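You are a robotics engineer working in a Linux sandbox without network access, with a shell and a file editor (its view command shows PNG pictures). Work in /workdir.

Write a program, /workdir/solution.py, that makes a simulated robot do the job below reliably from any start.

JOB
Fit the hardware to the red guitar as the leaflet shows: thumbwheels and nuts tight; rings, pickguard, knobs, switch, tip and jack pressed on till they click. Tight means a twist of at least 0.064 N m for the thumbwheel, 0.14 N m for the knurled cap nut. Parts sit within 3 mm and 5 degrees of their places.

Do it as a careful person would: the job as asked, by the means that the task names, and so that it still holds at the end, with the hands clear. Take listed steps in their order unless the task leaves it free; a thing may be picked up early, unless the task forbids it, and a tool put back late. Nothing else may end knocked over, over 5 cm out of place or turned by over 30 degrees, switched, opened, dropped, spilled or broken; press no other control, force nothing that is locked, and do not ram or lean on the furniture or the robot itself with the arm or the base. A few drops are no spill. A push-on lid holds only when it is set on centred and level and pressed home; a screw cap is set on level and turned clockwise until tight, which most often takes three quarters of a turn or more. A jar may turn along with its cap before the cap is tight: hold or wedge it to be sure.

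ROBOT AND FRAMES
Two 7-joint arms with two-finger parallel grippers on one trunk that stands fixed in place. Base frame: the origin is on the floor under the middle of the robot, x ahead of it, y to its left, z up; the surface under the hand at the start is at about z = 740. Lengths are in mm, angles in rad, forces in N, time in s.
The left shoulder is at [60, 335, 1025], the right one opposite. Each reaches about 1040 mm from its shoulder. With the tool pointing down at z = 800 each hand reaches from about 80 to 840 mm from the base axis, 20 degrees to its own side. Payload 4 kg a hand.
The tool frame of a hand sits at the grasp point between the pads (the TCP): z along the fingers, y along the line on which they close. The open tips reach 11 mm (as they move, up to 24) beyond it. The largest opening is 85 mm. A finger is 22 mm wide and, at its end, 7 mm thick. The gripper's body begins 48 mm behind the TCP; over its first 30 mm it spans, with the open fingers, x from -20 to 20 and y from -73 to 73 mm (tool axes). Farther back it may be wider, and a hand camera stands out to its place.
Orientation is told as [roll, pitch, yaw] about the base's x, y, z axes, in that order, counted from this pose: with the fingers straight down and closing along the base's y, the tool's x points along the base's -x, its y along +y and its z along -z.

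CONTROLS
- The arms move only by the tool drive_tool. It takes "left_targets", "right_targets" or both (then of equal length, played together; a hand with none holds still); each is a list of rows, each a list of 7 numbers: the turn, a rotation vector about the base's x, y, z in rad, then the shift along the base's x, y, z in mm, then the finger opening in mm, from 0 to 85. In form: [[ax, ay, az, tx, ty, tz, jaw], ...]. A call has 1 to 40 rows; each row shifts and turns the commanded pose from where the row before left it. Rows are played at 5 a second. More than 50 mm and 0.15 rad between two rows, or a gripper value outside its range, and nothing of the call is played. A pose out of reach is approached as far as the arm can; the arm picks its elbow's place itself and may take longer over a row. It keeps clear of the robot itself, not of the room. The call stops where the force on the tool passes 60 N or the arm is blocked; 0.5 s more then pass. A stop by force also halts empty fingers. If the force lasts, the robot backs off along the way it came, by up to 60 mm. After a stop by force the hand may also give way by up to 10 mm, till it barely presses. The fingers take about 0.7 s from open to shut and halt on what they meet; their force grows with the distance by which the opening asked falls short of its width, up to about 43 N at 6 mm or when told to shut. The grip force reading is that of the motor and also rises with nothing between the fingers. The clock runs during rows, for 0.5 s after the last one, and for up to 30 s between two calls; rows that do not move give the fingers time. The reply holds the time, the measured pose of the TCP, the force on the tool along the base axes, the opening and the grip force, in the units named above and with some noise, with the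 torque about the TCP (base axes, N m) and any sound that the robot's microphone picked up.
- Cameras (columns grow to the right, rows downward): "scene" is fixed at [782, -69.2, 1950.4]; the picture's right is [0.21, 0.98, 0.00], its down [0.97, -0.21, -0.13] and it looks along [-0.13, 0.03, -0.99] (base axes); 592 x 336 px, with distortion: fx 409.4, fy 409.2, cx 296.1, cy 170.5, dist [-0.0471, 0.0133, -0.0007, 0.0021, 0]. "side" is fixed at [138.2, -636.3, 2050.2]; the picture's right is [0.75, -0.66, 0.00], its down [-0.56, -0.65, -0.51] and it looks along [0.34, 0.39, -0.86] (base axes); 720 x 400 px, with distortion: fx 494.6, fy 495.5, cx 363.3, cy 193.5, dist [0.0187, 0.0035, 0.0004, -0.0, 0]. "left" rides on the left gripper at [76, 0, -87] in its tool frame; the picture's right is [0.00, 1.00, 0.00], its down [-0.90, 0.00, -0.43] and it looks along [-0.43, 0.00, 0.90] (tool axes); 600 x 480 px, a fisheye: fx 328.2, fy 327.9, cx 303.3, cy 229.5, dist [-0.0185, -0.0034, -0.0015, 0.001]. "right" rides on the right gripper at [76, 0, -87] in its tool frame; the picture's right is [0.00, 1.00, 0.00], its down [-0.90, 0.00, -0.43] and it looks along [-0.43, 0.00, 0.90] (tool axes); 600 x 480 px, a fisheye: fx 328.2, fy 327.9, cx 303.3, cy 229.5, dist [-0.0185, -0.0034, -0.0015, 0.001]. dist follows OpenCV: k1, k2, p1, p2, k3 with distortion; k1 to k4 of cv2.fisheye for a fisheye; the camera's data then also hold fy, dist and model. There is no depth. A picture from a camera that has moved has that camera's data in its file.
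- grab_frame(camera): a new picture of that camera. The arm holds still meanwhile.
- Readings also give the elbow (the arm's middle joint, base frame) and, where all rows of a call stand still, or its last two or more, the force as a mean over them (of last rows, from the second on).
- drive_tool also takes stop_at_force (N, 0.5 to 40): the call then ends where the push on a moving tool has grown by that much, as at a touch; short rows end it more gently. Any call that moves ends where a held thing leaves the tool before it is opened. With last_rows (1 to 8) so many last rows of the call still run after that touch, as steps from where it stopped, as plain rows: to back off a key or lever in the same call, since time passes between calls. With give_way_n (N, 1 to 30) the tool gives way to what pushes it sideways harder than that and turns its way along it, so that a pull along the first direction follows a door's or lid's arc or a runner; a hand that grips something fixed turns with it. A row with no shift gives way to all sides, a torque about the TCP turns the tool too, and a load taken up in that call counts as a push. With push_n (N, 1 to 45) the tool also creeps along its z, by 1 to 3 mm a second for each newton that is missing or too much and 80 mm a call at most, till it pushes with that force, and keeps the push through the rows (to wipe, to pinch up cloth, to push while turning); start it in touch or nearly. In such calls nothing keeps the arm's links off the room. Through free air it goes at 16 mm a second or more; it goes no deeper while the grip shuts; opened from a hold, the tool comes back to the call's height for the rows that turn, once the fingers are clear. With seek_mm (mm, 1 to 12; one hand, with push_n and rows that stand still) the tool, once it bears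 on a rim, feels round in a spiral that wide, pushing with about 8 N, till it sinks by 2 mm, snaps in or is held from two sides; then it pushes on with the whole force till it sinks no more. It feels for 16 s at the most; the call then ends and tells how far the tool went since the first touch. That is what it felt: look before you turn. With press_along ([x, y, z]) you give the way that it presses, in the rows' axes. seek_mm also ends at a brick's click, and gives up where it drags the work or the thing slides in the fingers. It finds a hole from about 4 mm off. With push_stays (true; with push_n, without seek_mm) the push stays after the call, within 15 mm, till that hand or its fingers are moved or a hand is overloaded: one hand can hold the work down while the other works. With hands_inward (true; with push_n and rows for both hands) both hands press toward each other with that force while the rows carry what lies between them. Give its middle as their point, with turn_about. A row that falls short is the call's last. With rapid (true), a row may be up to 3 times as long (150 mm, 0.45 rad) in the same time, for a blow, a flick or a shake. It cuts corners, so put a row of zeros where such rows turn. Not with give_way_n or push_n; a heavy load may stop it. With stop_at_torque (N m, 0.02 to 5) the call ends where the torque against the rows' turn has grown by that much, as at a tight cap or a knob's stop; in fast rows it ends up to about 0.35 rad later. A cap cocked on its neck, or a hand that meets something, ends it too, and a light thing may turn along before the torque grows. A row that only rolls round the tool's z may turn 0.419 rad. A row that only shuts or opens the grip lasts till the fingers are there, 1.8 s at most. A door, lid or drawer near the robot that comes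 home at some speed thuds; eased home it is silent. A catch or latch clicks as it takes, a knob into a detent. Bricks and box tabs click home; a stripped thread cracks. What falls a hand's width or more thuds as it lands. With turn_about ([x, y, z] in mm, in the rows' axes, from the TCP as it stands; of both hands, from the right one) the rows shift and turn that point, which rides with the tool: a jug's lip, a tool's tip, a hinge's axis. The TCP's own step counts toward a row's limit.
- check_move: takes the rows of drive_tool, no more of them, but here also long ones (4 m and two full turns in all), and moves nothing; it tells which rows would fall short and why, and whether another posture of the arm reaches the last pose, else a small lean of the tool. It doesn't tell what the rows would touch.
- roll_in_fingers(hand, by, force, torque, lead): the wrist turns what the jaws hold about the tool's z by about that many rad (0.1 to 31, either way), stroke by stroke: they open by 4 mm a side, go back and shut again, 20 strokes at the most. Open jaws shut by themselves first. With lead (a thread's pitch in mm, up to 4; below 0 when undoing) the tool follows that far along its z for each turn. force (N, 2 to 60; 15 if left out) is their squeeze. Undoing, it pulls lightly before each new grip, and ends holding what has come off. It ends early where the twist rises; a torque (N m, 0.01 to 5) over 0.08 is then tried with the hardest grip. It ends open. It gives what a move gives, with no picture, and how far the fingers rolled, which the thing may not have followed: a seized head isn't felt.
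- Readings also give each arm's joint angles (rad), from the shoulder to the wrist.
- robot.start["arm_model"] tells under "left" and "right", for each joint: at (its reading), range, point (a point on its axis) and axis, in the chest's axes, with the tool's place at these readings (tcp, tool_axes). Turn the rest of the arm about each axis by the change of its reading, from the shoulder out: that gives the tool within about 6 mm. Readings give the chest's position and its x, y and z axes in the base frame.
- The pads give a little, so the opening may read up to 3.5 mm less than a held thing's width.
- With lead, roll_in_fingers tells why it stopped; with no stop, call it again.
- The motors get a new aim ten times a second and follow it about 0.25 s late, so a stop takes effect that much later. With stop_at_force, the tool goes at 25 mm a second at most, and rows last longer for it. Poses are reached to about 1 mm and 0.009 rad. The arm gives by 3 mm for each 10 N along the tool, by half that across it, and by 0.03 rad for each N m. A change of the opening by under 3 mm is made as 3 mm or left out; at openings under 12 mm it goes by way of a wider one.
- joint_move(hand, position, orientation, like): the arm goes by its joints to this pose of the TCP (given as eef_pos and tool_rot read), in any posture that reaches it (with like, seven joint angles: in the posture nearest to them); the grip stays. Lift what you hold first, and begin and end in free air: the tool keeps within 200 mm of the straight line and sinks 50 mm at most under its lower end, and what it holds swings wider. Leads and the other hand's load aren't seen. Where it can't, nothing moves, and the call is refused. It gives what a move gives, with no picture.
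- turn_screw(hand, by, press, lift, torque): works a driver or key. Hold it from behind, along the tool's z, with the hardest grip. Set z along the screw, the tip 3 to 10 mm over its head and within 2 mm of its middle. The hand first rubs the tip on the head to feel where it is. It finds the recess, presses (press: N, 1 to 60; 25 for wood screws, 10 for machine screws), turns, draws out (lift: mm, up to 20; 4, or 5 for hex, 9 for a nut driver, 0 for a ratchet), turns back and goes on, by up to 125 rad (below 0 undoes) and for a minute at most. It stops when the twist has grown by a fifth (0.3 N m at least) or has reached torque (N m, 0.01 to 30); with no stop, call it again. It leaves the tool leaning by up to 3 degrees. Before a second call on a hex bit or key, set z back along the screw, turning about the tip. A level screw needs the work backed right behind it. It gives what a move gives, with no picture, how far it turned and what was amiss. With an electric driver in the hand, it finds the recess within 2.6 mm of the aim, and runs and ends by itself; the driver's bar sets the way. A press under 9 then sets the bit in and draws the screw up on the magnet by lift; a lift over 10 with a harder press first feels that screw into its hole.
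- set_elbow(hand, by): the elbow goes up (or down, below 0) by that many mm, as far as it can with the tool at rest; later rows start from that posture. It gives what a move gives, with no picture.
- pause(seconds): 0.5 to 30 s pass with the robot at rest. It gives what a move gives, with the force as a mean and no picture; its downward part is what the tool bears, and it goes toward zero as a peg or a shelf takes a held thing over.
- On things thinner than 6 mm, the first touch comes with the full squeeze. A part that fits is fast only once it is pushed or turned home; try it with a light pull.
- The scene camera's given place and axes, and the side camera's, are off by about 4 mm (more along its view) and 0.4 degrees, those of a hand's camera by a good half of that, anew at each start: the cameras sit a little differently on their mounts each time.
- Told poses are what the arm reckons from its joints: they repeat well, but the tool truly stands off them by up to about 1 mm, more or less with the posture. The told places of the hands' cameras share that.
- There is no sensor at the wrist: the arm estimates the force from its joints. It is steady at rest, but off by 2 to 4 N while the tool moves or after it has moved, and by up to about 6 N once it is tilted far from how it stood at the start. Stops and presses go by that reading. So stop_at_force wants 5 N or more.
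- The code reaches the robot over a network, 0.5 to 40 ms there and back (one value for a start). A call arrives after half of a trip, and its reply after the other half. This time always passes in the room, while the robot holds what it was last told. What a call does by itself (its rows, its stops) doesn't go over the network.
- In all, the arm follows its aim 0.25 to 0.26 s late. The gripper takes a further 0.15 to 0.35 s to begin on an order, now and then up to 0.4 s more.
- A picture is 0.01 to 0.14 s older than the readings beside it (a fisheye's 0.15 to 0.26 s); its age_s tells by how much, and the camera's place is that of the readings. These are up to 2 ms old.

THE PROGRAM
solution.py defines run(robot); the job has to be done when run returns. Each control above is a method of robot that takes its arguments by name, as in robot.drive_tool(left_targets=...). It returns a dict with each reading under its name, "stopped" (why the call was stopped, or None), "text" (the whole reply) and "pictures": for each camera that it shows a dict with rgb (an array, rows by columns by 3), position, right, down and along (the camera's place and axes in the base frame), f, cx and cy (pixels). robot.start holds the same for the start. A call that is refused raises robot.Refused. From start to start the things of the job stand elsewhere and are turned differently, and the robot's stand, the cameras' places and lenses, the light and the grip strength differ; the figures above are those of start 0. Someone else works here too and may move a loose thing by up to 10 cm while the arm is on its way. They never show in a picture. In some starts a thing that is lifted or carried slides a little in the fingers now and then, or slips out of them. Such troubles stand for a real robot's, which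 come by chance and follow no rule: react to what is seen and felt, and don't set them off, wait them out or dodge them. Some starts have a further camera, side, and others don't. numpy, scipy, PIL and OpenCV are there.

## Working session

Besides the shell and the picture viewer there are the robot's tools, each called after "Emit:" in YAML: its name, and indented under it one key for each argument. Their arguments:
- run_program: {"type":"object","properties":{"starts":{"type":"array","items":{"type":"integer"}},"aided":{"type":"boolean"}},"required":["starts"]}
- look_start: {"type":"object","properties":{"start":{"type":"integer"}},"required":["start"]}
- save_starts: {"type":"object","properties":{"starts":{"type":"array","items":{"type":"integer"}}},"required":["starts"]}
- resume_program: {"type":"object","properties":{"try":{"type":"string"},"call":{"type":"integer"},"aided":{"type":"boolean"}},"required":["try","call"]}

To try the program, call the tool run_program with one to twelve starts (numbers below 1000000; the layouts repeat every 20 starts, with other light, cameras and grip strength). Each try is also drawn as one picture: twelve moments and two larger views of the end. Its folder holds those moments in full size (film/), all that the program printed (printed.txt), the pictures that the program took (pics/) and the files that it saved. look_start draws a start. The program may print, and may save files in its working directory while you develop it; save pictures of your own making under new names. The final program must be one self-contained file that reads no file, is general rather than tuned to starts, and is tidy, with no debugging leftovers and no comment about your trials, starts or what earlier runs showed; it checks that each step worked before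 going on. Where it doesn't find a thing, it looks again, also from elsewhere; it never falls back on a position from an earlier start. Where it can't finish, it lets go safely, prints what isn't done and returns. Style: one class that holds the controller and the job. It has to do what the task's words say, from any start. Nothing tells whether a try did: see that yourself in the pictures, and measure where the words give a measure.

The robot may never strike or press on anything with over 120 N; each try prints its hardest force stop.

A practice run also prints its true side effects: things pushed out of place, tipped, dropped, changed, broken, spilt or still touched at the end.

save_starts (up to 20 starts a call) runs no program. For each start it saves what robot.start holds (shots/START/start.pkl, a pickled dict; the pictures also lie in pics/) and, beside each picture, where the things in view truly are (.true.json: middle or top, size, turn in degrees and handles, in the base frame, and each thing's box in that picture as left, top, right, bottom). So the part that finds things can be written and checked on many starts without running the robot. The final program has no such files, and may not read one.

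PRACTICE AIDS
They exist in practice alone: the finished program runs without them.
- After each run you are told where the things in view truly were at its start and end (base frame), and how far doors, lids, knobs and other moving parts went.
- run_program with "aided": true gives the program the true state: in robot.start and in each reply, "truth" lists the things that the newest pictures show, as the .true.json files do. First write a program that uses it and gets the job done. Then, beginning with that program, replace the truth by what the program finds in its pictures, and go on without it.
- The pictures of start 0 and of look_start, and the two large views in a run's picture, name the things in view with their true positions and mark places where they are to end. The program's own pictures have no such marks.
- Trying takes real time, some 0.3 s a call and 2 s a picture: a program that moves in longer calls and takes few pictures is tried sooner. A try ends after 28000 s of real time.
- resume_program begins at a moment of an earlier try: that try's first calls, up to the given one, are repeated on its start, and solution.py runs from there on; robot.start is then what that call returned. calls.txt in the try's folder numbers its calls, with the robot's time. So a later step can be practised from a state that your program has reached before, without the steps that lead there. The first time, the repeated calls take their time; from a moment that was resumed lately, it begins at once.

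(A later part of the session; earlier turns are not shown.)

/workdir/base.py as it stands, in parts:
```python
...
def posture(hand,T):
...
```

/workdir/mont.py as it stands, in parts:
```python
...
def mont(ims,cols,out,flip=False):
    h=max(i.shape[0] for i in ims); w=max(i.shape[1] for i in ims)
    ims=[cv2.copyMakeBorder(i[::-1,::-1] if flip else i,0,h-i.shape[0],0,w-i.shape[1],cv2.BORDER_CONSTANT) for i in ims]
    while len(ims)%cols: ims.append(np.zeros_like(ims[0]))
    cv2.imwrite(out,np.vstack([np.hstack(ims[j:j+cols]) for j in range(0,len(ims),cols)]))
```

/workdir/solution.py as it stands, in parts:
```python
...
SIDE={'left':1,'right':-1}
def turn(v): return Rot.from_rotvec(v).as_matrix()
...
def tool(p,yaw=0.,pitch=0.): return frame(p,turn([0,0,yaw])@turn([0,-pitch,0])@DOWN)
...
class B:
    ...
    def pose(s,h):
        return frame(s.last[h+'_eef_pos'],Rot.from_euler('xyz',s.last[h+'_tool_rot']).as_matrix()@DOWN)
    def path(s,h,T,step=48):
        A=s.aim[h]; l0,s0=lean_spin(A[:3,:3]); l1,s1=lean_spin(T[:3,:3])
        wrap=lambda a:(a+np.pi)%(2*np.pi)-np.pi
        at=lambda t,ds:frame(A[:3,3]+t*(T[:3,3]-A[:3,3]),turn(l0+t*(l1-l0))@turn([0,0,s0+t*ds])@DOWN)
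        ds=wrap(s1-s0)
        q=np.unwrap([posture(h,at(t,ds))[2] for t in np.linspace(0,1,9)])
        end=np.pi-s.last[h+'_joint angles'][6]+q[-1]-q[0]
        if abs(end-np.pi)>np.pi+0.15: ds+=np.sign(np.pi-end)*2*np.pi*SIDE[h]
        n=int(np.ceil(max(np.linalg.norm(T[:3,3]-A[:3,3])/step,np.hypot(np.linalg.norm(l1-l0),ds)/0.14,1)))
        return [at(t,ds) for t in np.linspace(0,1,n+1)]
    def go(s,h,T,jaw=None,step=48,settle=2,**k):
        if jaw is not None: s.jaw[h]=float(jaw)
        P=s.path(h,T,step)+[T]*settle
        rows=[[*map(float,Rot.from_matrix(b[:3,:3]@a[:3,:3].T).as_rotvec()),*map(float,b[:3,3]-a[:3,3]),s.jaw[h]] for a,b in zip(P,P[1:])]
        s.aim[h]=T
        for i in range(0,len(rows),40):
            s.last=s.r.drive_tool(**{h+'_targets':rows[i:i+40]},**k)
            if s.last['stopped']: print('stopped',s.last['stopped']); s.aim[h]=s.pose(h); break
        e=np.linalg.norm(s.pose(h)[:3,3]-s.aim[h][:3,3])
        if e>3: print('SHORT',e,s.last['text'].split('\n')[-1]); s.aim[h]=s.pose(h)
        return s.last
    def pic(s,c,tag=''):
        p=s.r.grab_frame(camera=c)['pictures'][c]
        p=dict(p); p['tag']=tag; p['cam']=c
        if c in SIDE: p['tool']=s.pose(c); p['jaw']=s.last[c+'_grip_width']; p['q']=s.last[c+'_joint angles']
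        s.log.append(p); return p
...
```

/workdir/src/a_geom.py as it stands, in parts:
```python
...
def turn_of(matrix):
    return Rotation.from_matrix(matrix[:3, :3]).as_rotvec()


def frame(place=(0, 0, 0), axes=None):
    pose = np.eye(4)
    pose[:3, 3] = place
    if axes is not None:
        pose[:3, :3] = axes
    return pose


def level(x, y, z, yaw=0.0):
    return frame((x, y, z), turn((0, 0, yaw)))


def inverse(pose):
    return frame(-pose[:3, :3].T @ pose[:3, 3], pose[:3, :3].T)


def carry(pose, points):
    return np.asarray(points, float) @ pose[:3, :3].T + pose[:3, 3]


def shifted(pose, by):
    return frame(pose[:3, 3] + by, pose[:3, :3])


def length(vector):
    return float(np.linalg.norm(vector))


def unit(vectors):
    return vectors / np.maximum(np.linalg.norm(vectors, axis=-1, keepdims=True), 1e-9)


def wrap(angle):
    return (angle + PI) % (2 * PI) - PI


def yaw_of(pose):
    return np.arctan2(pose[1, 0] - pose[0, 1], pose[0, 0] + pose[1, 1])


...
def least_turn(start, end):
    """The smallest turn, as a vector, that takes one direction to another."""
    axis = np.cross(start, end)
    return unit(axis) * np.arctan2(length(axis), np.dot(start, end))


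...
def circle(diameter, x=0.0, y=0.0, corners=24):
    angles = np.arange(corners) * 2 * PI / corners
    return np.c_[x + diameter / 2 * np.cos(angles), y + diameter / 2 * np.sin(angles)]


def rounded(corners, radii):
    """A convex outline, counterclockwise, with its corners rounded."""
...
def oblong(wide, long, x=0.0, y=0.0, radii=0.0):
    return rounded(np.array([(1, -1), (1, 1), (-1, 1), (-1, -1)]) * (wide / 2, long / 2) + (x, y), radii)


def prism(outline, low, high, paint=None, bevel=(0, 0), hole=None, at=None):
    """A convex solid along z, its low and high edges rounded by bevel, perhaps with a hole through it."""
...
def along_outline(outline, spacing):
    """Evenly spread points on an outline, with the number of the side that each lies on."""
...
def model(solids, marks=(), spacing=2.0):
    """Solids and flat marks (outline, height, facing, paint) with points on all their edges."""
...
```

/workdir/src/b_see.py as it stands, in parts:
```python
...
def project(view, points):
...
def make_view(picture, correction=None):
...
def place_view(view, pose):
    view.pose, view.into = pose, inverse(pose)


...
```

```bash
cd /workdir
cat > src/c_parts.py <<'EOF'


# The things of the job. A part's frame stands in the middle of its underside. The guitar's lies on its top,
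# with x toward the tail and y toward the long horn.

TABLE = 740.0
BOARD = 8.0
BODY = 44.0


def disc(diameter, low, high, paint, bevel=(0, 0), x=0.0, y=0.0):
    return prism(circle(diameter, x, y, 24 if diameter > 8 else 12), low, high, paint, bevel)


def dot(diameter, z, paint, x=0.0, y=0.0, facing=1):
    return circle(diameter, x, y, 12), z, facing, paint


def pickup_model(wide, paint, rows):
    return model([prism(oblong(wide - 0.4, 69.5, radii=1.5), 0, 30, paint, (1.2, 1.2))],
                 [dot(4.8, 30.2, "steel", x, 10.2 * (i - 2.5)) for x in rows for i in range(6)], 2.5)


def bores(diameter, top, places):
    return [dot(diameter, z, "bore", 0, y, facing) for y in places for z, facing in ((top, 1), (0, -1))]


SHAPES = {
    "thumbwheel": model([disc(17.8, 0, 8, "steel", (0.8, 0.8))], bores(5.4, 8, [0]), 1.5),
    "saddle bridge": model(
        [prism(oblong(13.6, 89.6), 0, 10.4, "gold")]
        + [prism(oblong(6, 8, 0, 10 * (i - 2.5)), 10.4, 13.6, "steel", (0, 0.7)) for i in range(6)],
        bores(5.9, 10.4, (-37, 37))),
    "tailpiece bar": model(
        [prism(oblong(18.8, 105.6), 0, 12, "gold"), prism(oblong(17, 57, radii=1.5), 12, 16.5, "gold", (0, 1.5))],
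        bores(7.1, 12, (-41, 41))),
    "cap nut": model([disc(20.8, 0, 14, "gold", (0.5, 1.2))], [dot(6.5, 0, "bore", facing=-1)], 1.5),
    "twin-coil pickup": pickup_model(38, "black", (-9, 9)),
    "slim pickup": pickup_model(18, "cream", (0,)),
    "covered pickup": pickup_model(38, "gold", (-9, 9)),
    "pickup ring": model(
        [prism(oblong(47, 90, radii=1), 0, 7.5, "cream", hole=oblong(39.4, 71.5))],
        [dot(3.9, 7.5, "gold", x, y) for x in (-18.2, 18.2) for y in (-40.7, 40.7)], 2.5),
    "pickguard": model(
        [prism(rounded([(-51.2, 17), (-59.2, -11.8), (-41.2, -32.6), (30, -32.6), (56.1, -6), (56.2, 17)],
                       (2, 5, 12, 15, 5, 2)), 9, 11.5, "cream")] + [disc(14, 0, 9, "cream", x=x) for x in (-36.5, 36.5)],
        [dot(6, 11.5, "gold", x) for x in (-36.5, 36.5)], 2.5),
    "control plate": model(
        [prism(oblong(149.4, 31.6, radii=(15.7, 15.7, 7.4, 7.4)), 16.5, 18.5, "gold")]
        + [disc(d, low, high, paint, x=x) for x in (-50, 0, 50)
           for d, low, high, paint in ((23, 0, 16.5, None), (12.3, 18.5, 21.5, "steel"), (6, 21.5, 32.5, "steel"))],
        spacing=2.5),
    "control knob": model([disc(21.6, 0, 17, "black", (0.5, 1.5))],
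                          [dot(14, 17.3, "gold"), dot(6.5, 0, "bore", facing=-1)], 1.5),
    "jack": model([disc(18.4, 0, 16, None), disc(29.8, 16, 18.3, "gold"), disc(16.8, 18.3, 27.4, "gold")],
                  [dot(5.8, 27.4, "bore")], 1.5),
    "switch": model([disc(20.4, 0, 16, None), disc(33.9, 16, 19, "cream"), disc(15.6, 19, 28, "gold"),
                     disc(4, 28, 39, "steel", (0, 0.7))], spacing=1.5),
    "switch tip": model([disc(12.6, 0, 20, "orange", (0.3, 3.5))], [dot(4.6, 0, "bore", facing=-1)], 1.2),
}

CAVITIES = {
    "covered pickup": oblong(39.2, 71.2, -90, 0, 1.9),
    "slim pickup": oblong(19.2, 71.2, -35, 0, 1.9),
    "twin-coil pickup": oblong(39.2, 71.2, 20, 0, 1.9),
    "control plate": oblong(125.1, 25.2, 88, -111, (12.5, 12.5, 6.2, 6.2)),
    "switch": oblong(21.6, 21.6, -130, 92, (10.7, 10.7, 5.2, 5.2)),
    "jack": oblong(19.6, 19.6, 170, -40, (9.7, 9.7, 5.2, 5.2)),
}
POSTS = [disc(d, 0, high, "gold", (0, 1), x, side * y)
         for d, high, x, y in ((5.1, 22.8, 70, 37), (5.9, 20, 116, 41)) for side in (1, -1)]
PEGS = [disc(4.8, 0, 6, "gold", (0, 0.7), x, -77) for x in (-109, -36)]
GUITAR_OUTLINE = np.array([
    (-208, 92), (-203, 108), (-185, 120), (-160, 129), (-130, 132), (-100, 129), (-65, 119), (-35, 114), (-5, 119),
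    (20, 132), (50, 149), (80, 158), (105, 159), (135, 150), (160, 132), (182, 101), (196, 60), (204, 10),
    (204, -30), (199, -70), (187, -107), (165, -137), (135, -155), (100, -160), (70, -156), (40, -145), (0, -127),
    (-40, -118), (-80, -123), (-120, -128), (-150, -124), (-168, -112), (-173, -95), (-166, -73), (-156, -52),
    (-170, -30), (-172, 28), (-173, 53), (-183, 63), (-200, 75)], float)


def guitar_model(covered=()):
    """The edges of the bare body that stay in sight while the named parts cover their cavities."""
    return model(POSTS + PEGS, [(outline, 0, 1, None) for name, outline in CAVITIES.items() if name not in covered], 2.5)


# The gripper, in the tool frame

SIDEWAYS = frame(axes=[[1, 0, 0], [0, 0, -1], [0, 1, 0]])
EDGEWAYS = frame(axes=[[0, 0, 1], [1, 0, 0], [0, 1, 0]])


def fingertip(opening):
    """How far the fingers reach beyond the tool's centre point at an opening."""
    return np.sqrt(56.8 ** 2 - (opening / 2 - 5.5) ** 2) - 32


def pads(opening):
    outline = oblong(22, 37.5, 0, fingertip(opening) - 18.75, (0, 5, 5, 0))
    return [prism(outline, y, y + 6.55, "black", at=SIDEWAYS) for y in (opening / 2, -opening / 2 - 6.55)]


def linkage(opening):
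    """Solids that enclose the gripper behind its pads."""
    y, z = opening / 2, fingertip(opening)
    profiles = [
        (8, [(y + 6, z - 5), (y + 10, z - 6), (y + 14, z - 14), (y + 15, z - 40), (y + 6, z - 40)]),
        (14, [(y + 1, z - 38), (y + 9, z - 37), (y + 30, z - 43), (y + 34, z - 52), (y + 1, z - 52)]),
        (20, [(y + 3, z - 53), (y + 15, z - 53), (22, -77), (6, -77)]),
        (14, [(y + 20, z - 45), (y + 33, z - 46), (74, z - 72), (72, -95), (20, -95)]),
    ]
    solids = [prism(oblong(62, 84), -80, -64), prism(circle(90, corners=12), -150, -80)]
    for half, profile in profiles:
        for side in (1, -1):
            outline = cv2.convexHull((np.array(profile) * (side, 1)).astype(np.float32))[:, 0].astype(float)
            solids.append(prism(outline, -half, half, at=EDGEWAYS))
    return solids


def gripper_shade(view, hand_pose, opening):
    """Marks the pixels of a hand camera's view that neither the gripper nor the picture's rim spoils."""
    rows, columns = view.clear.shape
    clear = np.zeros((rows, columns), np.uint8)
    cv2.circle(clear, tuple(int(c) for c in view.centre), int(view.focal[0] * 0.99), 1, -1)
    cv2.rectangle(clear, (0, 0), (columns - 1, rows - 1), 0, 3)
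    for solid in pads(opening) + linkage(opening):
        rim = along_outline(solid.outline, 3)[0]
        points = np.vstack([carry(solid.at, np.c_[rim, np.full(len(rim), z)])
                            for z in np.linspace(solid.low, solid.high, 5)] + [solid.corners])
        points = carry(hand_pose, points)
        points = points[carry(view.into, points)[:, 2] > 3]
        if len(points):
            cv2.fillConvexPoly(clear, cv2.convexHull(np.round(project(view, points)).astype(np.int32)), 0)
    view.clear = cv2.erode(clear, np.ones((5, 5), np.uint8))
EOF
cat > cal5.py <<'EOF'
from cal2 import *
ims=[]
for h in ('right','left'):
    P=[p for p in L if p['cam']==h]
    Ms=[inverse(p['tool'])@make_view(p).told for p in P]
    M=frame(np.mean([m[:3,3] for m in Ms],0),Rotation.from_matrix([m[:3,:3] for m in Ms]).mean().as_matrix())
    J=[p for p in P if p['tag']=='jaw']
    for p in J[::2]:
        v=make_view(p); place_view(v,M@C[h]); gripper_shade(v,np.eye(4),p['jaw'])
        im=(255*(v.image[:,:,::-1]/255)**.6).astype(np.uint8).copy(); cs,_=cv2.findContours(v.clear,cv2.RETR_LIST,cv2.CHAIN_APPROX_NONE); cv2.drawContours(im,cs,-1,(0,0,255),1); ims.append(im[220:])
mont(ims[:6],3,'v/a.png')
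EOF
python3 cal5.py
```

```text
(no output)
```

View /workdir/v/a.png

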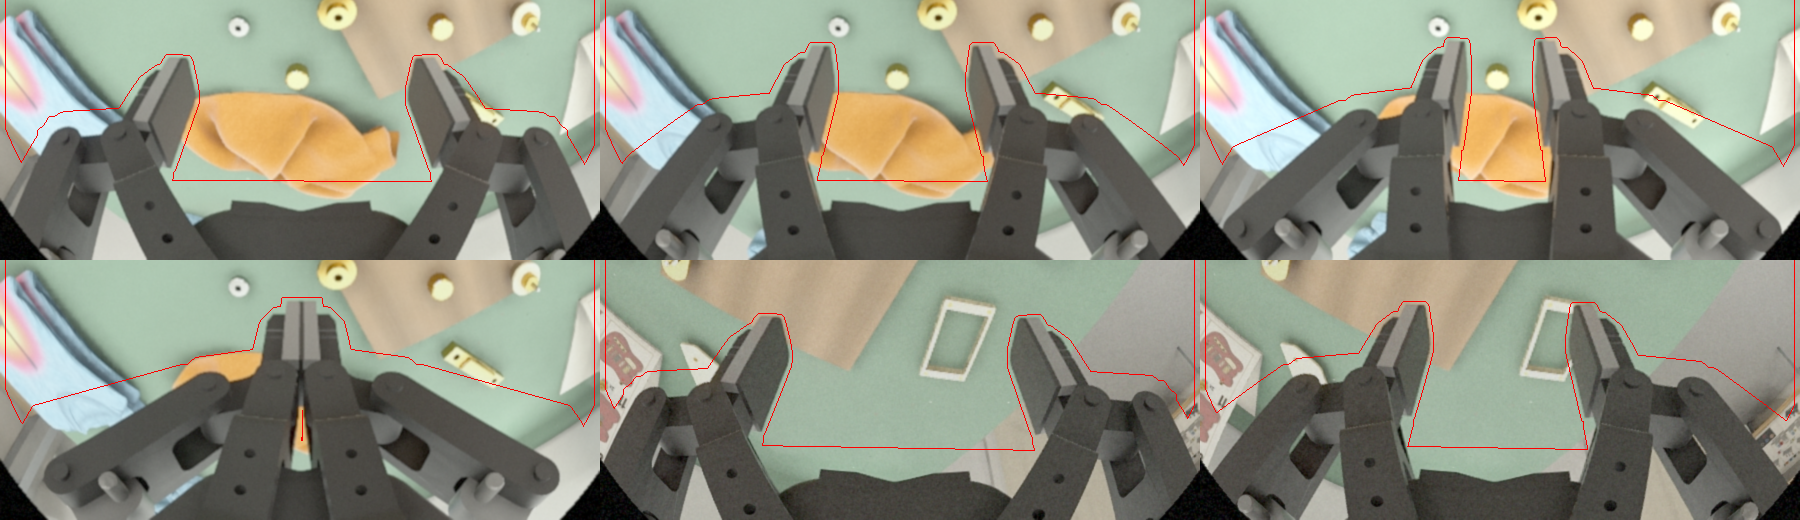

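```bash
cd /workdir; cat > cal5.py <<'EOF'
from cal2 import *
def padmodel(w):
    m=model(pads(w),spacing=1.5); m.edges[:,12]=0
    m.edges=m.edges[(m.edges[:,2]>fingertip(w)-34)]
    return m
for h in ('right','left'):
    P=[p for p in L if p['cam']==h]
    Ms=[inverse(p['tool'])@make_view(p).told for p in P]
    M=frame(np.mean([m[:3,3] for m in Ms],0),Rotation.from_matrix([m[:3,:3] for m in Ms]).mean().as_matrix())
    ref=M@C[h]
    for J in [P[i:i+4] for i in range(0,len(P),6)]:
        J=[p for p in J if p['jaw']>84]
        if not J: continue
        V=[make_view(p) for p in J]
        for v in V: place_view(v,Ms[0])
        w=np.mean([p['jaw'] for p in J]); m=padmodel(w)
        lever=Ms[0][:3,3]-m.middle; K=np.eye(6); K[3:,:3]=np.cross(lever,np.eye(3)) .T
        cov=K@np.diag(np.r_[[.004]*3,[3,3,3]]**2)@K.T
        X,sh=fit(m,np.eye(4),V,cov,(16,12,8,5,3,2,2))
        mount=inverse(X)@Ms[0]; E=mount@inverse(ref)
        print(h,len(V),round(w,2),round(sh,2),1000*turn_of(E),carry(E,[0,0,20])-[0,0,20])
EOF
python3 cal5.py
```

```text
right 4 85.1 0.81 [-1.25  0.87 -0.86] [-0.09  0.28 -0.12]
right 4 85.1 0.79 [-1.11  1.41 -0.46] [-0.07  0.27 -0.11]
right 2 85.1 0.88 [-0.78  1.04 -0.66] [-0.08  0.26 -0.08]
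right 2 85.1 0.86 [-0.59  1.07 -0.35] [ 0.07  0.28 -0.33]
right 4 85.1 0.85 [-0.97  1.8  -0.86] [ 0.09  0.27 -0.34]
right 4 85.1 0.87 [-0.98  1.43 -0.69] [ 0.07  0.27 -0.36]
right 4 85.1 0.85 [-1.11  1.55 -0.97] [ 0.08  0.27 -0.33]
right 4 85.1 0.85 [-0.88  1.77 -0.75] [ 0.08  0.27 -0.31]
right 4 85.1 0.84 [-1.05  1.71 -0.87] [ 0.09  0.28 -0.35]
left 4 85.1 0.82 [-3.35 -0.44 -2.8 ] [-0.15 -0.07 -0.05]
left 4 85.1 0.81 [-3.22  0.12 -2.34] [-0.13 -0.05 -0.05]
left 2 85.1 0.89 [-3.57 -0.12 -2.12] [-0.14 -0.04 -0.01]
left 2 85.1 0.89 [-3.66  0.12 -2.54] [-0.12 -0.04 -0.01]
left 4 85.1 0.87 [-3.38  0.52 -2.4 ] [-0.11 -0.05 -0.02]
left 4 85.1 0.86 [-3.11  0.36 -2.27] [-0.11 -0.06 -0.03]
left 4 85.1 0.79 [-2.82 -0.15 -2.53] [-0.13 -0.06 -0.02]
left 2 85.1 0.85 [-3.75  0.19 -1.99] [-0.11 -0.04 -0.04]
```

```bash
cd /workdir; cat > src/d_arm.py <<'EOF'


# The arms

def lean_and_spin(pose):
    """A tool's orientation as a lean from pointing down and a spin about its own axis."""
    lean = least_turn(-UP, pose[:3, 2])
    return lean, yaw_of(turn(-lean) @ pose[:3, :3] @ POINTING_DOWN)


def posture(hand, poses):
    """The shoulder's distance from the wrist, the wrist's bend and its twist that tool poses call for."""
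    side, upper, fore, swivel = SIDE[hand], 421.0, 314.0, 0.72
    wrist = poses[..., :3, 3] - 309.5 * poses[..., :3, 2] - (60, 335 * side, 1025)
    x, y, z = np.moveaxis(wrist, -1, 0)
    far = np.linalg.norm(wrist, axis=-1)
    bend = np.arccos(np.clip((far ** 2 - upper ** 2 - fore ** 2) / (2 * upper * fore), -1, 1))
    aside = fore * np.sin(bend) * np.sin(swivel)
    out = np.sqrt(np.maximum(x * x + y * y - aside ** 2, 1))
    polar = np.arctan2(out, z) - np.arctan2(fore * np.sin(bend) * np.cos(swivel), upper + fore * np.cos(bend))
    heading = np.arctan2(y, x) + side * np.arctan2(aside, out)
    elbow = upper * np.stack([np.sin(polar) * np.cos(heading), np.sin(polar) * np.sin(heading), np.cos(polar)], -1)
    x, y, z = np.moveaxis(np.einsum("...i,...ij->...j", unit(wrist - elbow), poses[..., :3, :3]), -1, 0)
    return far, np.arccos(z), (-side * np.arctan2(y, -x)) % (2 * PI)


def way_between(hand, start, end, twist, step):
    """Poses from start to end that spin the tool whichever way its wrist, now at twist, allows."""
    (lean, spin), (last_lean, last_spin) = lean_and_spin(start), lean_and_spin(end)

    def poses(count, by):
        return np.array([frame(start[:3, 3] + t * (end[:3, 3] - start[:3, 3]),
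                               turn(lean + t * (last_lean - lean)) @ turn((0, 0, spin + t * by)) @ POINTING_DOWN)
                         for t in np.linspace(0, 1, count + 1)])

    by = wrap(last_spin - spin)
    twists = np.unwrap(posture(hand, poses(8, by))[2])
    reached = twist + twists[-1] - twists[0]
    if abs(reached - PI) > PI + 0.1 and length(end[:3, 3] - start[:3, 3]) + 200 * abs(by) > 25:
        by += np.sign(PI - reached) * 2 * PI * SIDE[hand]
    far = length(end[:3, 3] - start[:3, 3])
    return poses(int(np.ceil(max(far / step, np.hypot(length(last_lean - lean), by) / 0.145, 1))), by)
EOF
cat > t2.py <<'EOF'

import pickle
class X:
    def __init__(s,robot):
        s.robot=robot; s.state=robot.start; s.aim={h:s.pose(h) for h in SIDE}; s.jaw={h:85. for h in SIDE}; s.log=[]
        s.mount={h:inverse(s.pose(h))@make_view(robot.start['pictures'][h]).told for h in SIDE}
    def pose(s,h): return frame(s.state[h+'_eef_pos'],Rotation.from_euler('xyz',s.state[h+'_tool_rot']).as_matrix()@POINTING_DOWN)
    def show(s,h,t):
        r=s.state
        extra={k:v for k,v in r.items() if not k.startswith(('left_','right_','chest','left j','right j')) and k not in('text','pictures','truth','clock') and v is not None}
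        print('  ',t,r['clock'],r[h+'_eef_pos'],r[h+'_tool_rot'],'F',r[h+'_contact_force'],'w',r[h+'_grip_width'],r[h+'_grasp_force'],{k:str(v)[:230] for k,v in extra.items()})
    def move(s,h,T,jaw=None,step=48,settle=2,**k):
        if jaw is not None: s.jaw[h]=float(jaw)
        P=list(way_between(h,s.aim[h],T,PI-s.state[h+'_joint angles'][6],step))+[T]*settle
        rows=[[*map(float,turn_of(b@inverse(a))),*map(float,b[:3,3]-a[:3,3]),s.jaw[h]] for a,b in zip(P,P[1:])]
        s.aim[h]=T
        for i in range(0,len(rows),40):
            s.state=s.robot.drive_tool(**{h+'_targets':rows[i:i+40]},**k)
            if s.state['stopped']: break
        if s.state['stopped'] or 'push_n' in k: s.aim[h]=s.pose(h)
    def look(s,h,tag=''):
        p=s.robot.grab_frame(camera=h)['pictures'][h]; v=make_view(p); T=s.pose(h); place_view(v,T@s.mount[h]); gripper_shade(v,T,s.state[h+'_grip_width'])
        s.log.append(dict(p,tag=tag,cam=h,tool=T,jaw=s.state[h+'_grip_width'],pose=v.pose)); return v
    def calibrate(s,h):
        v=s.look(h); v.clear[:]=1; place_view(v,s.mount[h]); w=s.state[h+'_grip_width']
        m=model(pads(w),spacing=1.5); m.edges[:,12]=0; m.edges=m.edges[(m.edges[:,2]>fingertip(w)-34)]
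        K=np.eye(6); K[3:,:3]=np.cross(s.mount[h][:3,3]-m.middle,np.eye(3)).T
        E,sh=fit(m,np.eye(4),[v,v],K@np.diag(np.r_[[.004]*3,[3,3,3]]**2)@K.T,(16,12,8,5,3,2,2)); s.mount[h]=inverse(E)@s.mount[h]; print('cal',h,sh,E[:3,3])
    def up(s,h,z=865): s.move(h,shifted(s.aim[h],[0,0,z-s.aim[h][2,3]]),settle=0)
    def fetch(s,h,name,P,width,low,flip=False,rnd=False):
        sh=SHAPES[name]
        def G(P):
            yaw=yaw_of(P) if not rnd else 0
            if name not in('pickguard','control plate'): yaw+=PI/2
            c=carry(P,[0,-7.8 if name=='pickguard' else 0,low]); 
            if rnd: return tool(c+UP*fingertip(width),SIDE[h]*0.6)
            return min([tool(c+UP*fingertip(width),yaw+k*PI) for k in(0,1)],key=lambda T:abs(posture(h,T)[2]-1.9))
        T=G(P); s.up(h); s.move(h,shifted(T,[0,0,865-T[2,3]]),85,settle=0)
        s.move(h,shifted(T,[0,0,45])); v=s.look(h,name)
        P,q=fit(sh,P,[v],[.001,.001,.05,5,5,.1],(14,10,6,4,3,2,2)); print(name,'at',P[:3,3].round(1),round(q,2))
        T=G(P); s.move(h,shifted(T,[0,0,25]),min(width+14,85),settle=2); s.move(h,T,step=12); s.move(h,T,0,settle=4); s.show(h,'grip')
        s.held=inverse(s.pose(h))@P; s.name=name
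        s.up(h)
    def place(s,h,seat,clear,rnd=False,covered=(),yaw=None):
        sh=SHAPES[s.name]
        def T():
            S=s.G@seat
            if rnd: 
                c=carry(s.held,[0,0,0]); t=tool([0,0,0],SIDE[h]*0.6 if yaw is None else yaw); return shifted(t,S[:3,3]-carry(t,c))
            opts=[S@level(0,0,0,k*PI)@inverse(s.held) for k in((0,) if s.name in('pickguard','control plate') else (0,1))]
            return min(opts,key=lambda T:abs(posture(h,T)[2]-1.9))
        t=T(); s.move(h,shifted(t,[0,0,865-t[2,3]]),settle=0)
        for i in range(2):
            t=shifted(T(),[0,0,clear+(8 if i==0 else 3)]); s.move(h,t,step=20,settle=3); v=s.look(h,'hover '+s.name); Tm=s.pose(h)
            P,q=fit(sh,Tm@s.held,[v],[.03,.03,.001 if rnd else .03,1,1,.5],(5,4,3,2,2)); H=inverse(Tm)@P
            G,qg=fit(guitar_model(covered),s.G,[v],[.002,.002,.01,2,2,.5],(5,3,2,2),[(sh,P)])
            print('   held shift',(H[:3,3]-s.held[:3,3]).round(2),(turn_of(H@inverse(s.held))).round(3),round(q,2),'guitar',(carry(G,seat[:3,3])-carry(s.G,seat[:3,3])).round(2),round(qg,2))
            s.log[-1].update(P=P,G=G,name=s.name)
            s.held=H; s.G=G
        t=T(); s.move(h,shifted(t,[0,0,clear+1]),step=5)
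        s.move(h,shifted(t,[0,0,-15]),step=2,settle=0,stop_at_force=7); s.rep(h,'down')
    def rep(s,h,t):
        s.show(h,t); print('      part in guitar frame',(inverse(s.G)@s.pose(h)@s.held)[:3,3].round(2))
    def press(s,h,n,**k):
        s.move(h,s.aim[h],settle=6,push_n=n,**k); s.rep(h,'press%d'%n)
    def free(s,h,w):
        s.move(h,s.aim[h],w+12,settle=4); s.show(h,'open'); s.move(h,shifted(s.aim[h],[0,0,35]),step=15); v=s.look(h,'after '+s.name); s.up(h)
def run(robot):
    s=X(robot); r=np.radians
    park={'left':tool([330,560,1000],0.5),'right':tool([330,-560,1000],-0.5)}
    s.G=level(448,55,784,r(-94))@level(4.06,-.48,0,.0083)
    try:
        for h in SIDE: s.move(h,park[h]); s.calibrate(h)
        job(s,park,r)
    finally: pickle.dump(s.log,open('log.pkl','wb'))
EOF
cat > t3.py <<'EOF'
def job(s,park,r):
    h='right'
    for P,y in ((level(473,-450,740),37),(level(320,-242,748),-37)):
        s.fetch(h,'thumbwheel',P,18,1.8,rnd=True); s.place(h,level(70,y,0),23,rnd=True,yaw=-0.6 if y>0 else -1.2)
        if y>0: s.press(h,6)
        for i in range(4):
            s.state=s.robot.roll_in_fingers(hand=h,by=25,force=15,torque=0.1,lead=1.5); s.rep(h,'roll')
            if i==0: print(s.state['text'])
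            if 'twist' in s.state['text']: break
        s.aim[h]=s.pose(h); s.free(h,18)
EOF
cat src/[a-d]*.py t2.py t3.py > solution.py
```

```text
(no output)
```

Emit:
run_program:
  starts: [13]

```text
start 13: the program ran to its end; ended at 308 s after 53 calls; force stops 0; side effects: none; picture: runs/007_start13/film.png
truly, at the start (base frame, mm): painted guitar middle [448.0, 55.0, 773.0], turned -94.0 degrees; covered pickup middle [410.0, 488.0, 763.0], turned -176.0 degrees; twin-coil pickup middle [360.0, 602.0, 755.0], turned -92.0 degrees; slim pickup middle [329.0, 348.0, 763.0], turned 127.0 degrees; control plate middle [511.0, 318.0, 764.0], turned 0.0 degrees; saddle bridge middle [415.0, -223.0, 755.0], turned -108.0 degrees; tailpiece bar middle [683.0, -281.0, 748.0], turned -62.0 degrees; pickup ring middle [527.0, 583.0, 744.0], turned 106.0 degrees; pickup ring middle [454.0, 392.0, 752.0], turned -90.0 degrees; control knob middle [439.0, -285.0, 756.0], turned -90.0 degrees; control knob middle [380.0, -449.0, 748.0], turned 31.0 degrees; control knob middle [489.0, -227.0, 756.0], turned -90.0 degrees; pickguard middle [724.0, 374.0, 746.0], turned -155.0 degrees; thumbwheel middle [473.0, -450.0, 744.0], turned 76.0 degrees; knurled cap nut middle [551.0, -296.0, 755.0], turned -90.0 degrees; thumbwheel middle [320.0, -242.0, 752.0], turned 129.0 degrees
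truly, at the end (base frame, mm): painted guitar middle [448.0, 54.0, 773.0], turned -94.0 degrees; covered pickup middle [410.0, 488.0, 763.0], turned -176.0 degrees; twin-coil pickup middle [360.0, 602.0, 755.0], turned -92.0 degrees; slim pickup middle [329.0, 348.0, 763.0], turned 127.0 degrees; control plate middle [511.0, 318.0, 764.0], turned 0.0 degrees; saddle bridge middle [415.0, -223.0, 755.0], turned -108.0 degrees; tailpiece bar middle [683.0, -281.0, 748.0], turned -62.0 degrees; pickup ring middle [527.0, 583.0, 744.0], turned 106.0 degrees; pickup ring middle [454.0, 392.0, 752.0], turned -90.0 degrees; control knob middle [439.0, -285.0, 756.0], turned -90.0 degrees; control knob middle [380.0, -449.0, 748.0], turned 31.0 degrees; control knob middle [489.0, -227.0, 756.0], turned -90.0 degrees; pickguard middle [724.0, 374.0, 746.0], turned -155.0 degrees; thumbwheel middle [480.0, -22.0, 791.0], turned 129.0 degrees; knurled cap nut middle [551.0, -296.0, 755.0], turned -90.0 degrees; thumbwheel middle [325.0, -316.0, 752.0], turned 125.0 degrees
 -0.  0.] [ 0.  0. -0.] 0.0 guitar [-0.16 -0.51  0.1 ] 0.86
   held shift [-0.  0.  0.] [ 0.  0. -0.] 0.0 guitar [0.16 0.17 0.03] 0.84
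   down 295.9 [406.8, -15.6, 830.8] [0.002, 0.0, -1.203] F [-0.9, 0.5, 0.6] w 0.0 30.8 {'stopped': "stopped in row 7 (right hand): the force on the tool changed by as much as was asked; the commanded pose now lies on the row's line, as far along as the tool got", 'stopped in row 7 (right hand)': "the force on the tool changed by as much as was asked; the commanded pose now lies on the row's line, as far along as the tool got"}
      part in guitar frame [ 69.5  -36.81  15.77]
   roll 298.0 [407.0, -15.4, 830.8] [0.002, 0.0, -1.203] F [-0.4, 1.0, -1.0] w 0.0 30.8 {'stopped': 'the jaws are shut, and hold nothing', 'fingers rolled': '0.0', 'strokes': '0'}
      part in guitar frame [ 69.28 -36.62  15.77]
clock: 298.0
left_eef_pos: [330.0, 560.1, 999.6]
left_tool_rot: [0.002, -0.005, 0.501]
left_contact_force: [0.5, -1.1, -1.1]
left_mean force: [0.48, -1.28, -1.2]
left_wrist_torque: [0.04, 0.09, -0.11]
left_grip_width: 85.1
left_grasp_force: 0.0
left_joint angles: [0.323, 0.339, 1.354, 1.869, -0.354, 1.215, -2.498]
left_elbow: [201.0, 294.0, 1420.0]
right_eef_pos: [407.0, -15.4, 830.8]
right_tool_rot: [0.002, 0.0, -1.203]
right_contact_force: [-0.4, 1.0, -1.0]
right_mean force: [-0.49, 0.95, -1.05]
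right_wrist_torque: [-0.01, -0.16, 0.14]
right_grip_width: 0.0
right_grasp_force: 30.8
right_joint angles: [0.541, 0.656, -0.295, 1.728, 0.251, 0.794, 0.983]
right_elbow: [282.1, -203.1, 1359.2]
chest position: [0.2, 0.0, 1024.7]
chest axes: [[1.0, 0.0, 0.0], [0.0, 1.0, 0.0], [0.0, 0.0, 1.0]]
fingers rolled: 0.0
strokes: 0
stopped: the jaws are shut, and hold nothing
   roll 300.0 [407.0, -15.4, 830.8] [0.002, 0.0, -1.203] F [-0.5, 0.9, -1.0] w 0.0 31.9 {'stopped': 'the jaws are shut, and hold nothing', 'fingers rolled': '0.0', 'strokes': '0'}
      part in guitar frame [ 69.28 -36.62  15.77]
   roll 302.0 [407.0, -15.4, 830.8] [0.002, 0.0, -1.203] F [-0.5, 1.0, -1.1] w 0.0 31.2 {'stopped': 'the jaws are shut, and hold nothing', 'fingers rolled': '0.0', 'strokes': '0'}
      part in guitar frame [ 69.28 -36.62  15.77]
   roll 304.0 [407.0, -15.4, 830.8] [0.002, 0.0, -1.203] F [-0.6, 1.0, -1.2] w 0.0 31.2 {'stopped': 'the jaws are shut, and hold nothing', 'fingers rolled': '0.0', 'strokes': '0'}
      part in guitar frame [ 69.28 -36.62  15.77]
   open 306.1 [407.0, -15.5, 830.7] [0.002, 0.0, -1.203] F [-1.0, 0.7, -1.9] w 30.0 0.1 {}
```

```bash
cd /workdir; cat runs/007*/printed.txt | cut -c1-900 | grep -v "^left\|^right_\|^chest"
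```

```text
cal left 0.8704049996185061 [ 3.25720886 -1.79636766 -4.09346442]
cal right 0.6024940172018936 [ 1.09250083 -1.05460144  3.90813452]
thumbwheel at [ 475.2 -451.5  740. ] 0.67
   grip 23.7 [474.2, -449.5, 768.3] [0.0, -0.002, -0.601] F [-0.7, 0.7, 0.6] w 16.8 38.7 {}
   held shift [-0.55  0.89 -0.15] [ 0.001  0.002 -0.   ] 0.79 guitar [0.85 0.11 4.19] 0.79
   held shift [ 0.01  0.09 -0.06] [-0.     0.003 -0.   ] 0.8 guitar [-0.14 -0.02  0.22] 0.85
   down 40.8 [478.5, -18.7, 835.3] [-0.002, 0.0, -0.606] F [-0.7, -0.7, 0.4] w 16.8 38.8 {'stopped': "stopped in row 7 (right hand): the force on the tool changed by as much as was asked; the commanded pose now lies on the row's line, as far along as the tool got", 'stopped in row 7 (right hand)': "the force on the tool changed by as much as was asked; the commanded pose now lies on the row's line, as far along as the tool got"}
      part in guitar frame [69.18 36.75 18.79]
   press6 42.8 [478.7, -18.5, 835.2] [0.0, -0.002, -0.607] F [-1.5, -1.6, 5.5] w 16.8 39.1 {}
      part in guitar frame [68.95 37.01 18.7 ]
   roll 67.9 [483.0, -19.9, 819.6] [-0.003, 0.004, -2.876] F [-0.4, 1.9, -2.2] w 4.5 36.6 {'stopped': 'the grip shut on nothing', 'fingers rolled': '5.411', 'strokes': '2'}
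      part in guitar frame [69.25 37.1   3.08]
clock: 67.9
fingers rolled: 5.411
strokes: 2
stopped: the grip shut on nothing
   roll 129.5 [480.4, -21.1, 819.7] [0.002, -0.004, 0.258] F [-0.3, -0.5, -0.6] w 12.9 0.0 {'fingers rolled': '12.584', 'strokes': '7'}
      part in guitar frame [69.3  39.25  3.21]
   roll 199.1 [480.4, -21.4, 819.9] [0.002, -0.014, 0.249] F [0.0, -1.2, -0.7] w 12.9 0.1 {'fingers rolled': '12.566', 'strokes': '5'}
      part in guitar frame [69.53 39.54  3.43]
   roll 268.4 [479.9, -21.6, 820.6] [-0.003, -0.014, 0.248] F [0.7, 0.6, -1.2] w 12.9 0.1 {'fingers rolled': '12.566', 'strokes': '5'}
      part in guitar frame [69.9  39.1   4.13]
   open 270.3 [479.9, -21.6, 820.6] [-0.003, -0.014, 0.248] F [0.7, 0.6, -1.3] w 30.0 0.1 {}
thumbwheel at [ 322.  -243.2  748. ] 0.71
   grip 287.3 [321.5, -242.7, 774.4] [0.003, 0.002, -0.602] F [-1.0, 0.1, -2.5] w 0.0 31.1 {}
   held shift [ 0. -0.  0.] [ 0.  0. -0.] 0.0 guitar [-0.16 -0.51  0.1 ] 0.86
   held shift [-0.  0.  0.] [ 0.  0. -0.] 0.0 guitar [0.16 0.17 0.03] 0.84
   down 295.9 [406.8, -15.6, 830.8] [0.002, 0.0, -1.203] F [-0.9, 0.5, 0.6] w 0.0 30.8 {'stopped': "stopped in row 7 (right hand): the force on the tool changed by as much as was asked; the commanded pose now lies on the row's line, as far along as the tool got", 'stopped in row 7 (right hand)': "the force on the tool changed by as much as was asked; the commanded pose now lies on the row's line, as far along as the tool got"}
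      part in guitar frame [ 69.5  -36.81  15.77]
   roll 298.0 [407.0, -15.4, 830.8] [0.002, 0.0, -1.203] F [-0.4, 1.0, -1.0] w 0.0 30.8 {'stopped': 'the jaws are shut, and hold nothing', 'fingers rolled': '0.0', 'strokes': '0'}
      part in guitar frame [ 69.28 -36.62  15.77]
clock: 298.0
fingers rolled: 0.0
strokes: 0
stopped: the jaws are shut, and hold nothing
   roll 300.0 [407.0, -15.4, 830.8] [0.002, 0.0, -1.203] F [-0.5, 0.9, -1.0] w 0.0 31.9 {'stopped': 'the jaws are shut, and hold nothing', 'fingers rolled': '0.0', 'strokes': '0'}
      part in guitar frame [ 69.28 -36.62  15.77]
   roll 302.0 [407.0, -15.4, 830.8] [0.002, 0.0, -1.203] F [-0.5, 1.0, -1.1] w 0.0 31.2 {'stopped': 'the jaws are shut, and hold nothing', 'fingers rolled': '0.0', 'strokes': '0'}
      part in guitar frame [ 69.28 -36.62  15.77]
   roll 304.0 [407.0, -15.4, 830.8] [0.002, 0.0, -1.203] F [-0.6, 1.0, -1.2] w 0.0 31.2 {'stopped': 'the jaws are shut, and hold nothing', 'fingers rolled': '0.0', 'strokes': '0'}
      part in guitar frame [ 69.28 -36.62  15.77]
   open 306.1 [407.0, -15.5, 830.7] [0.002, 0.0, -1.203] F [-1.0, 0.7, -1.9] w 30.0 0.1 {}
```

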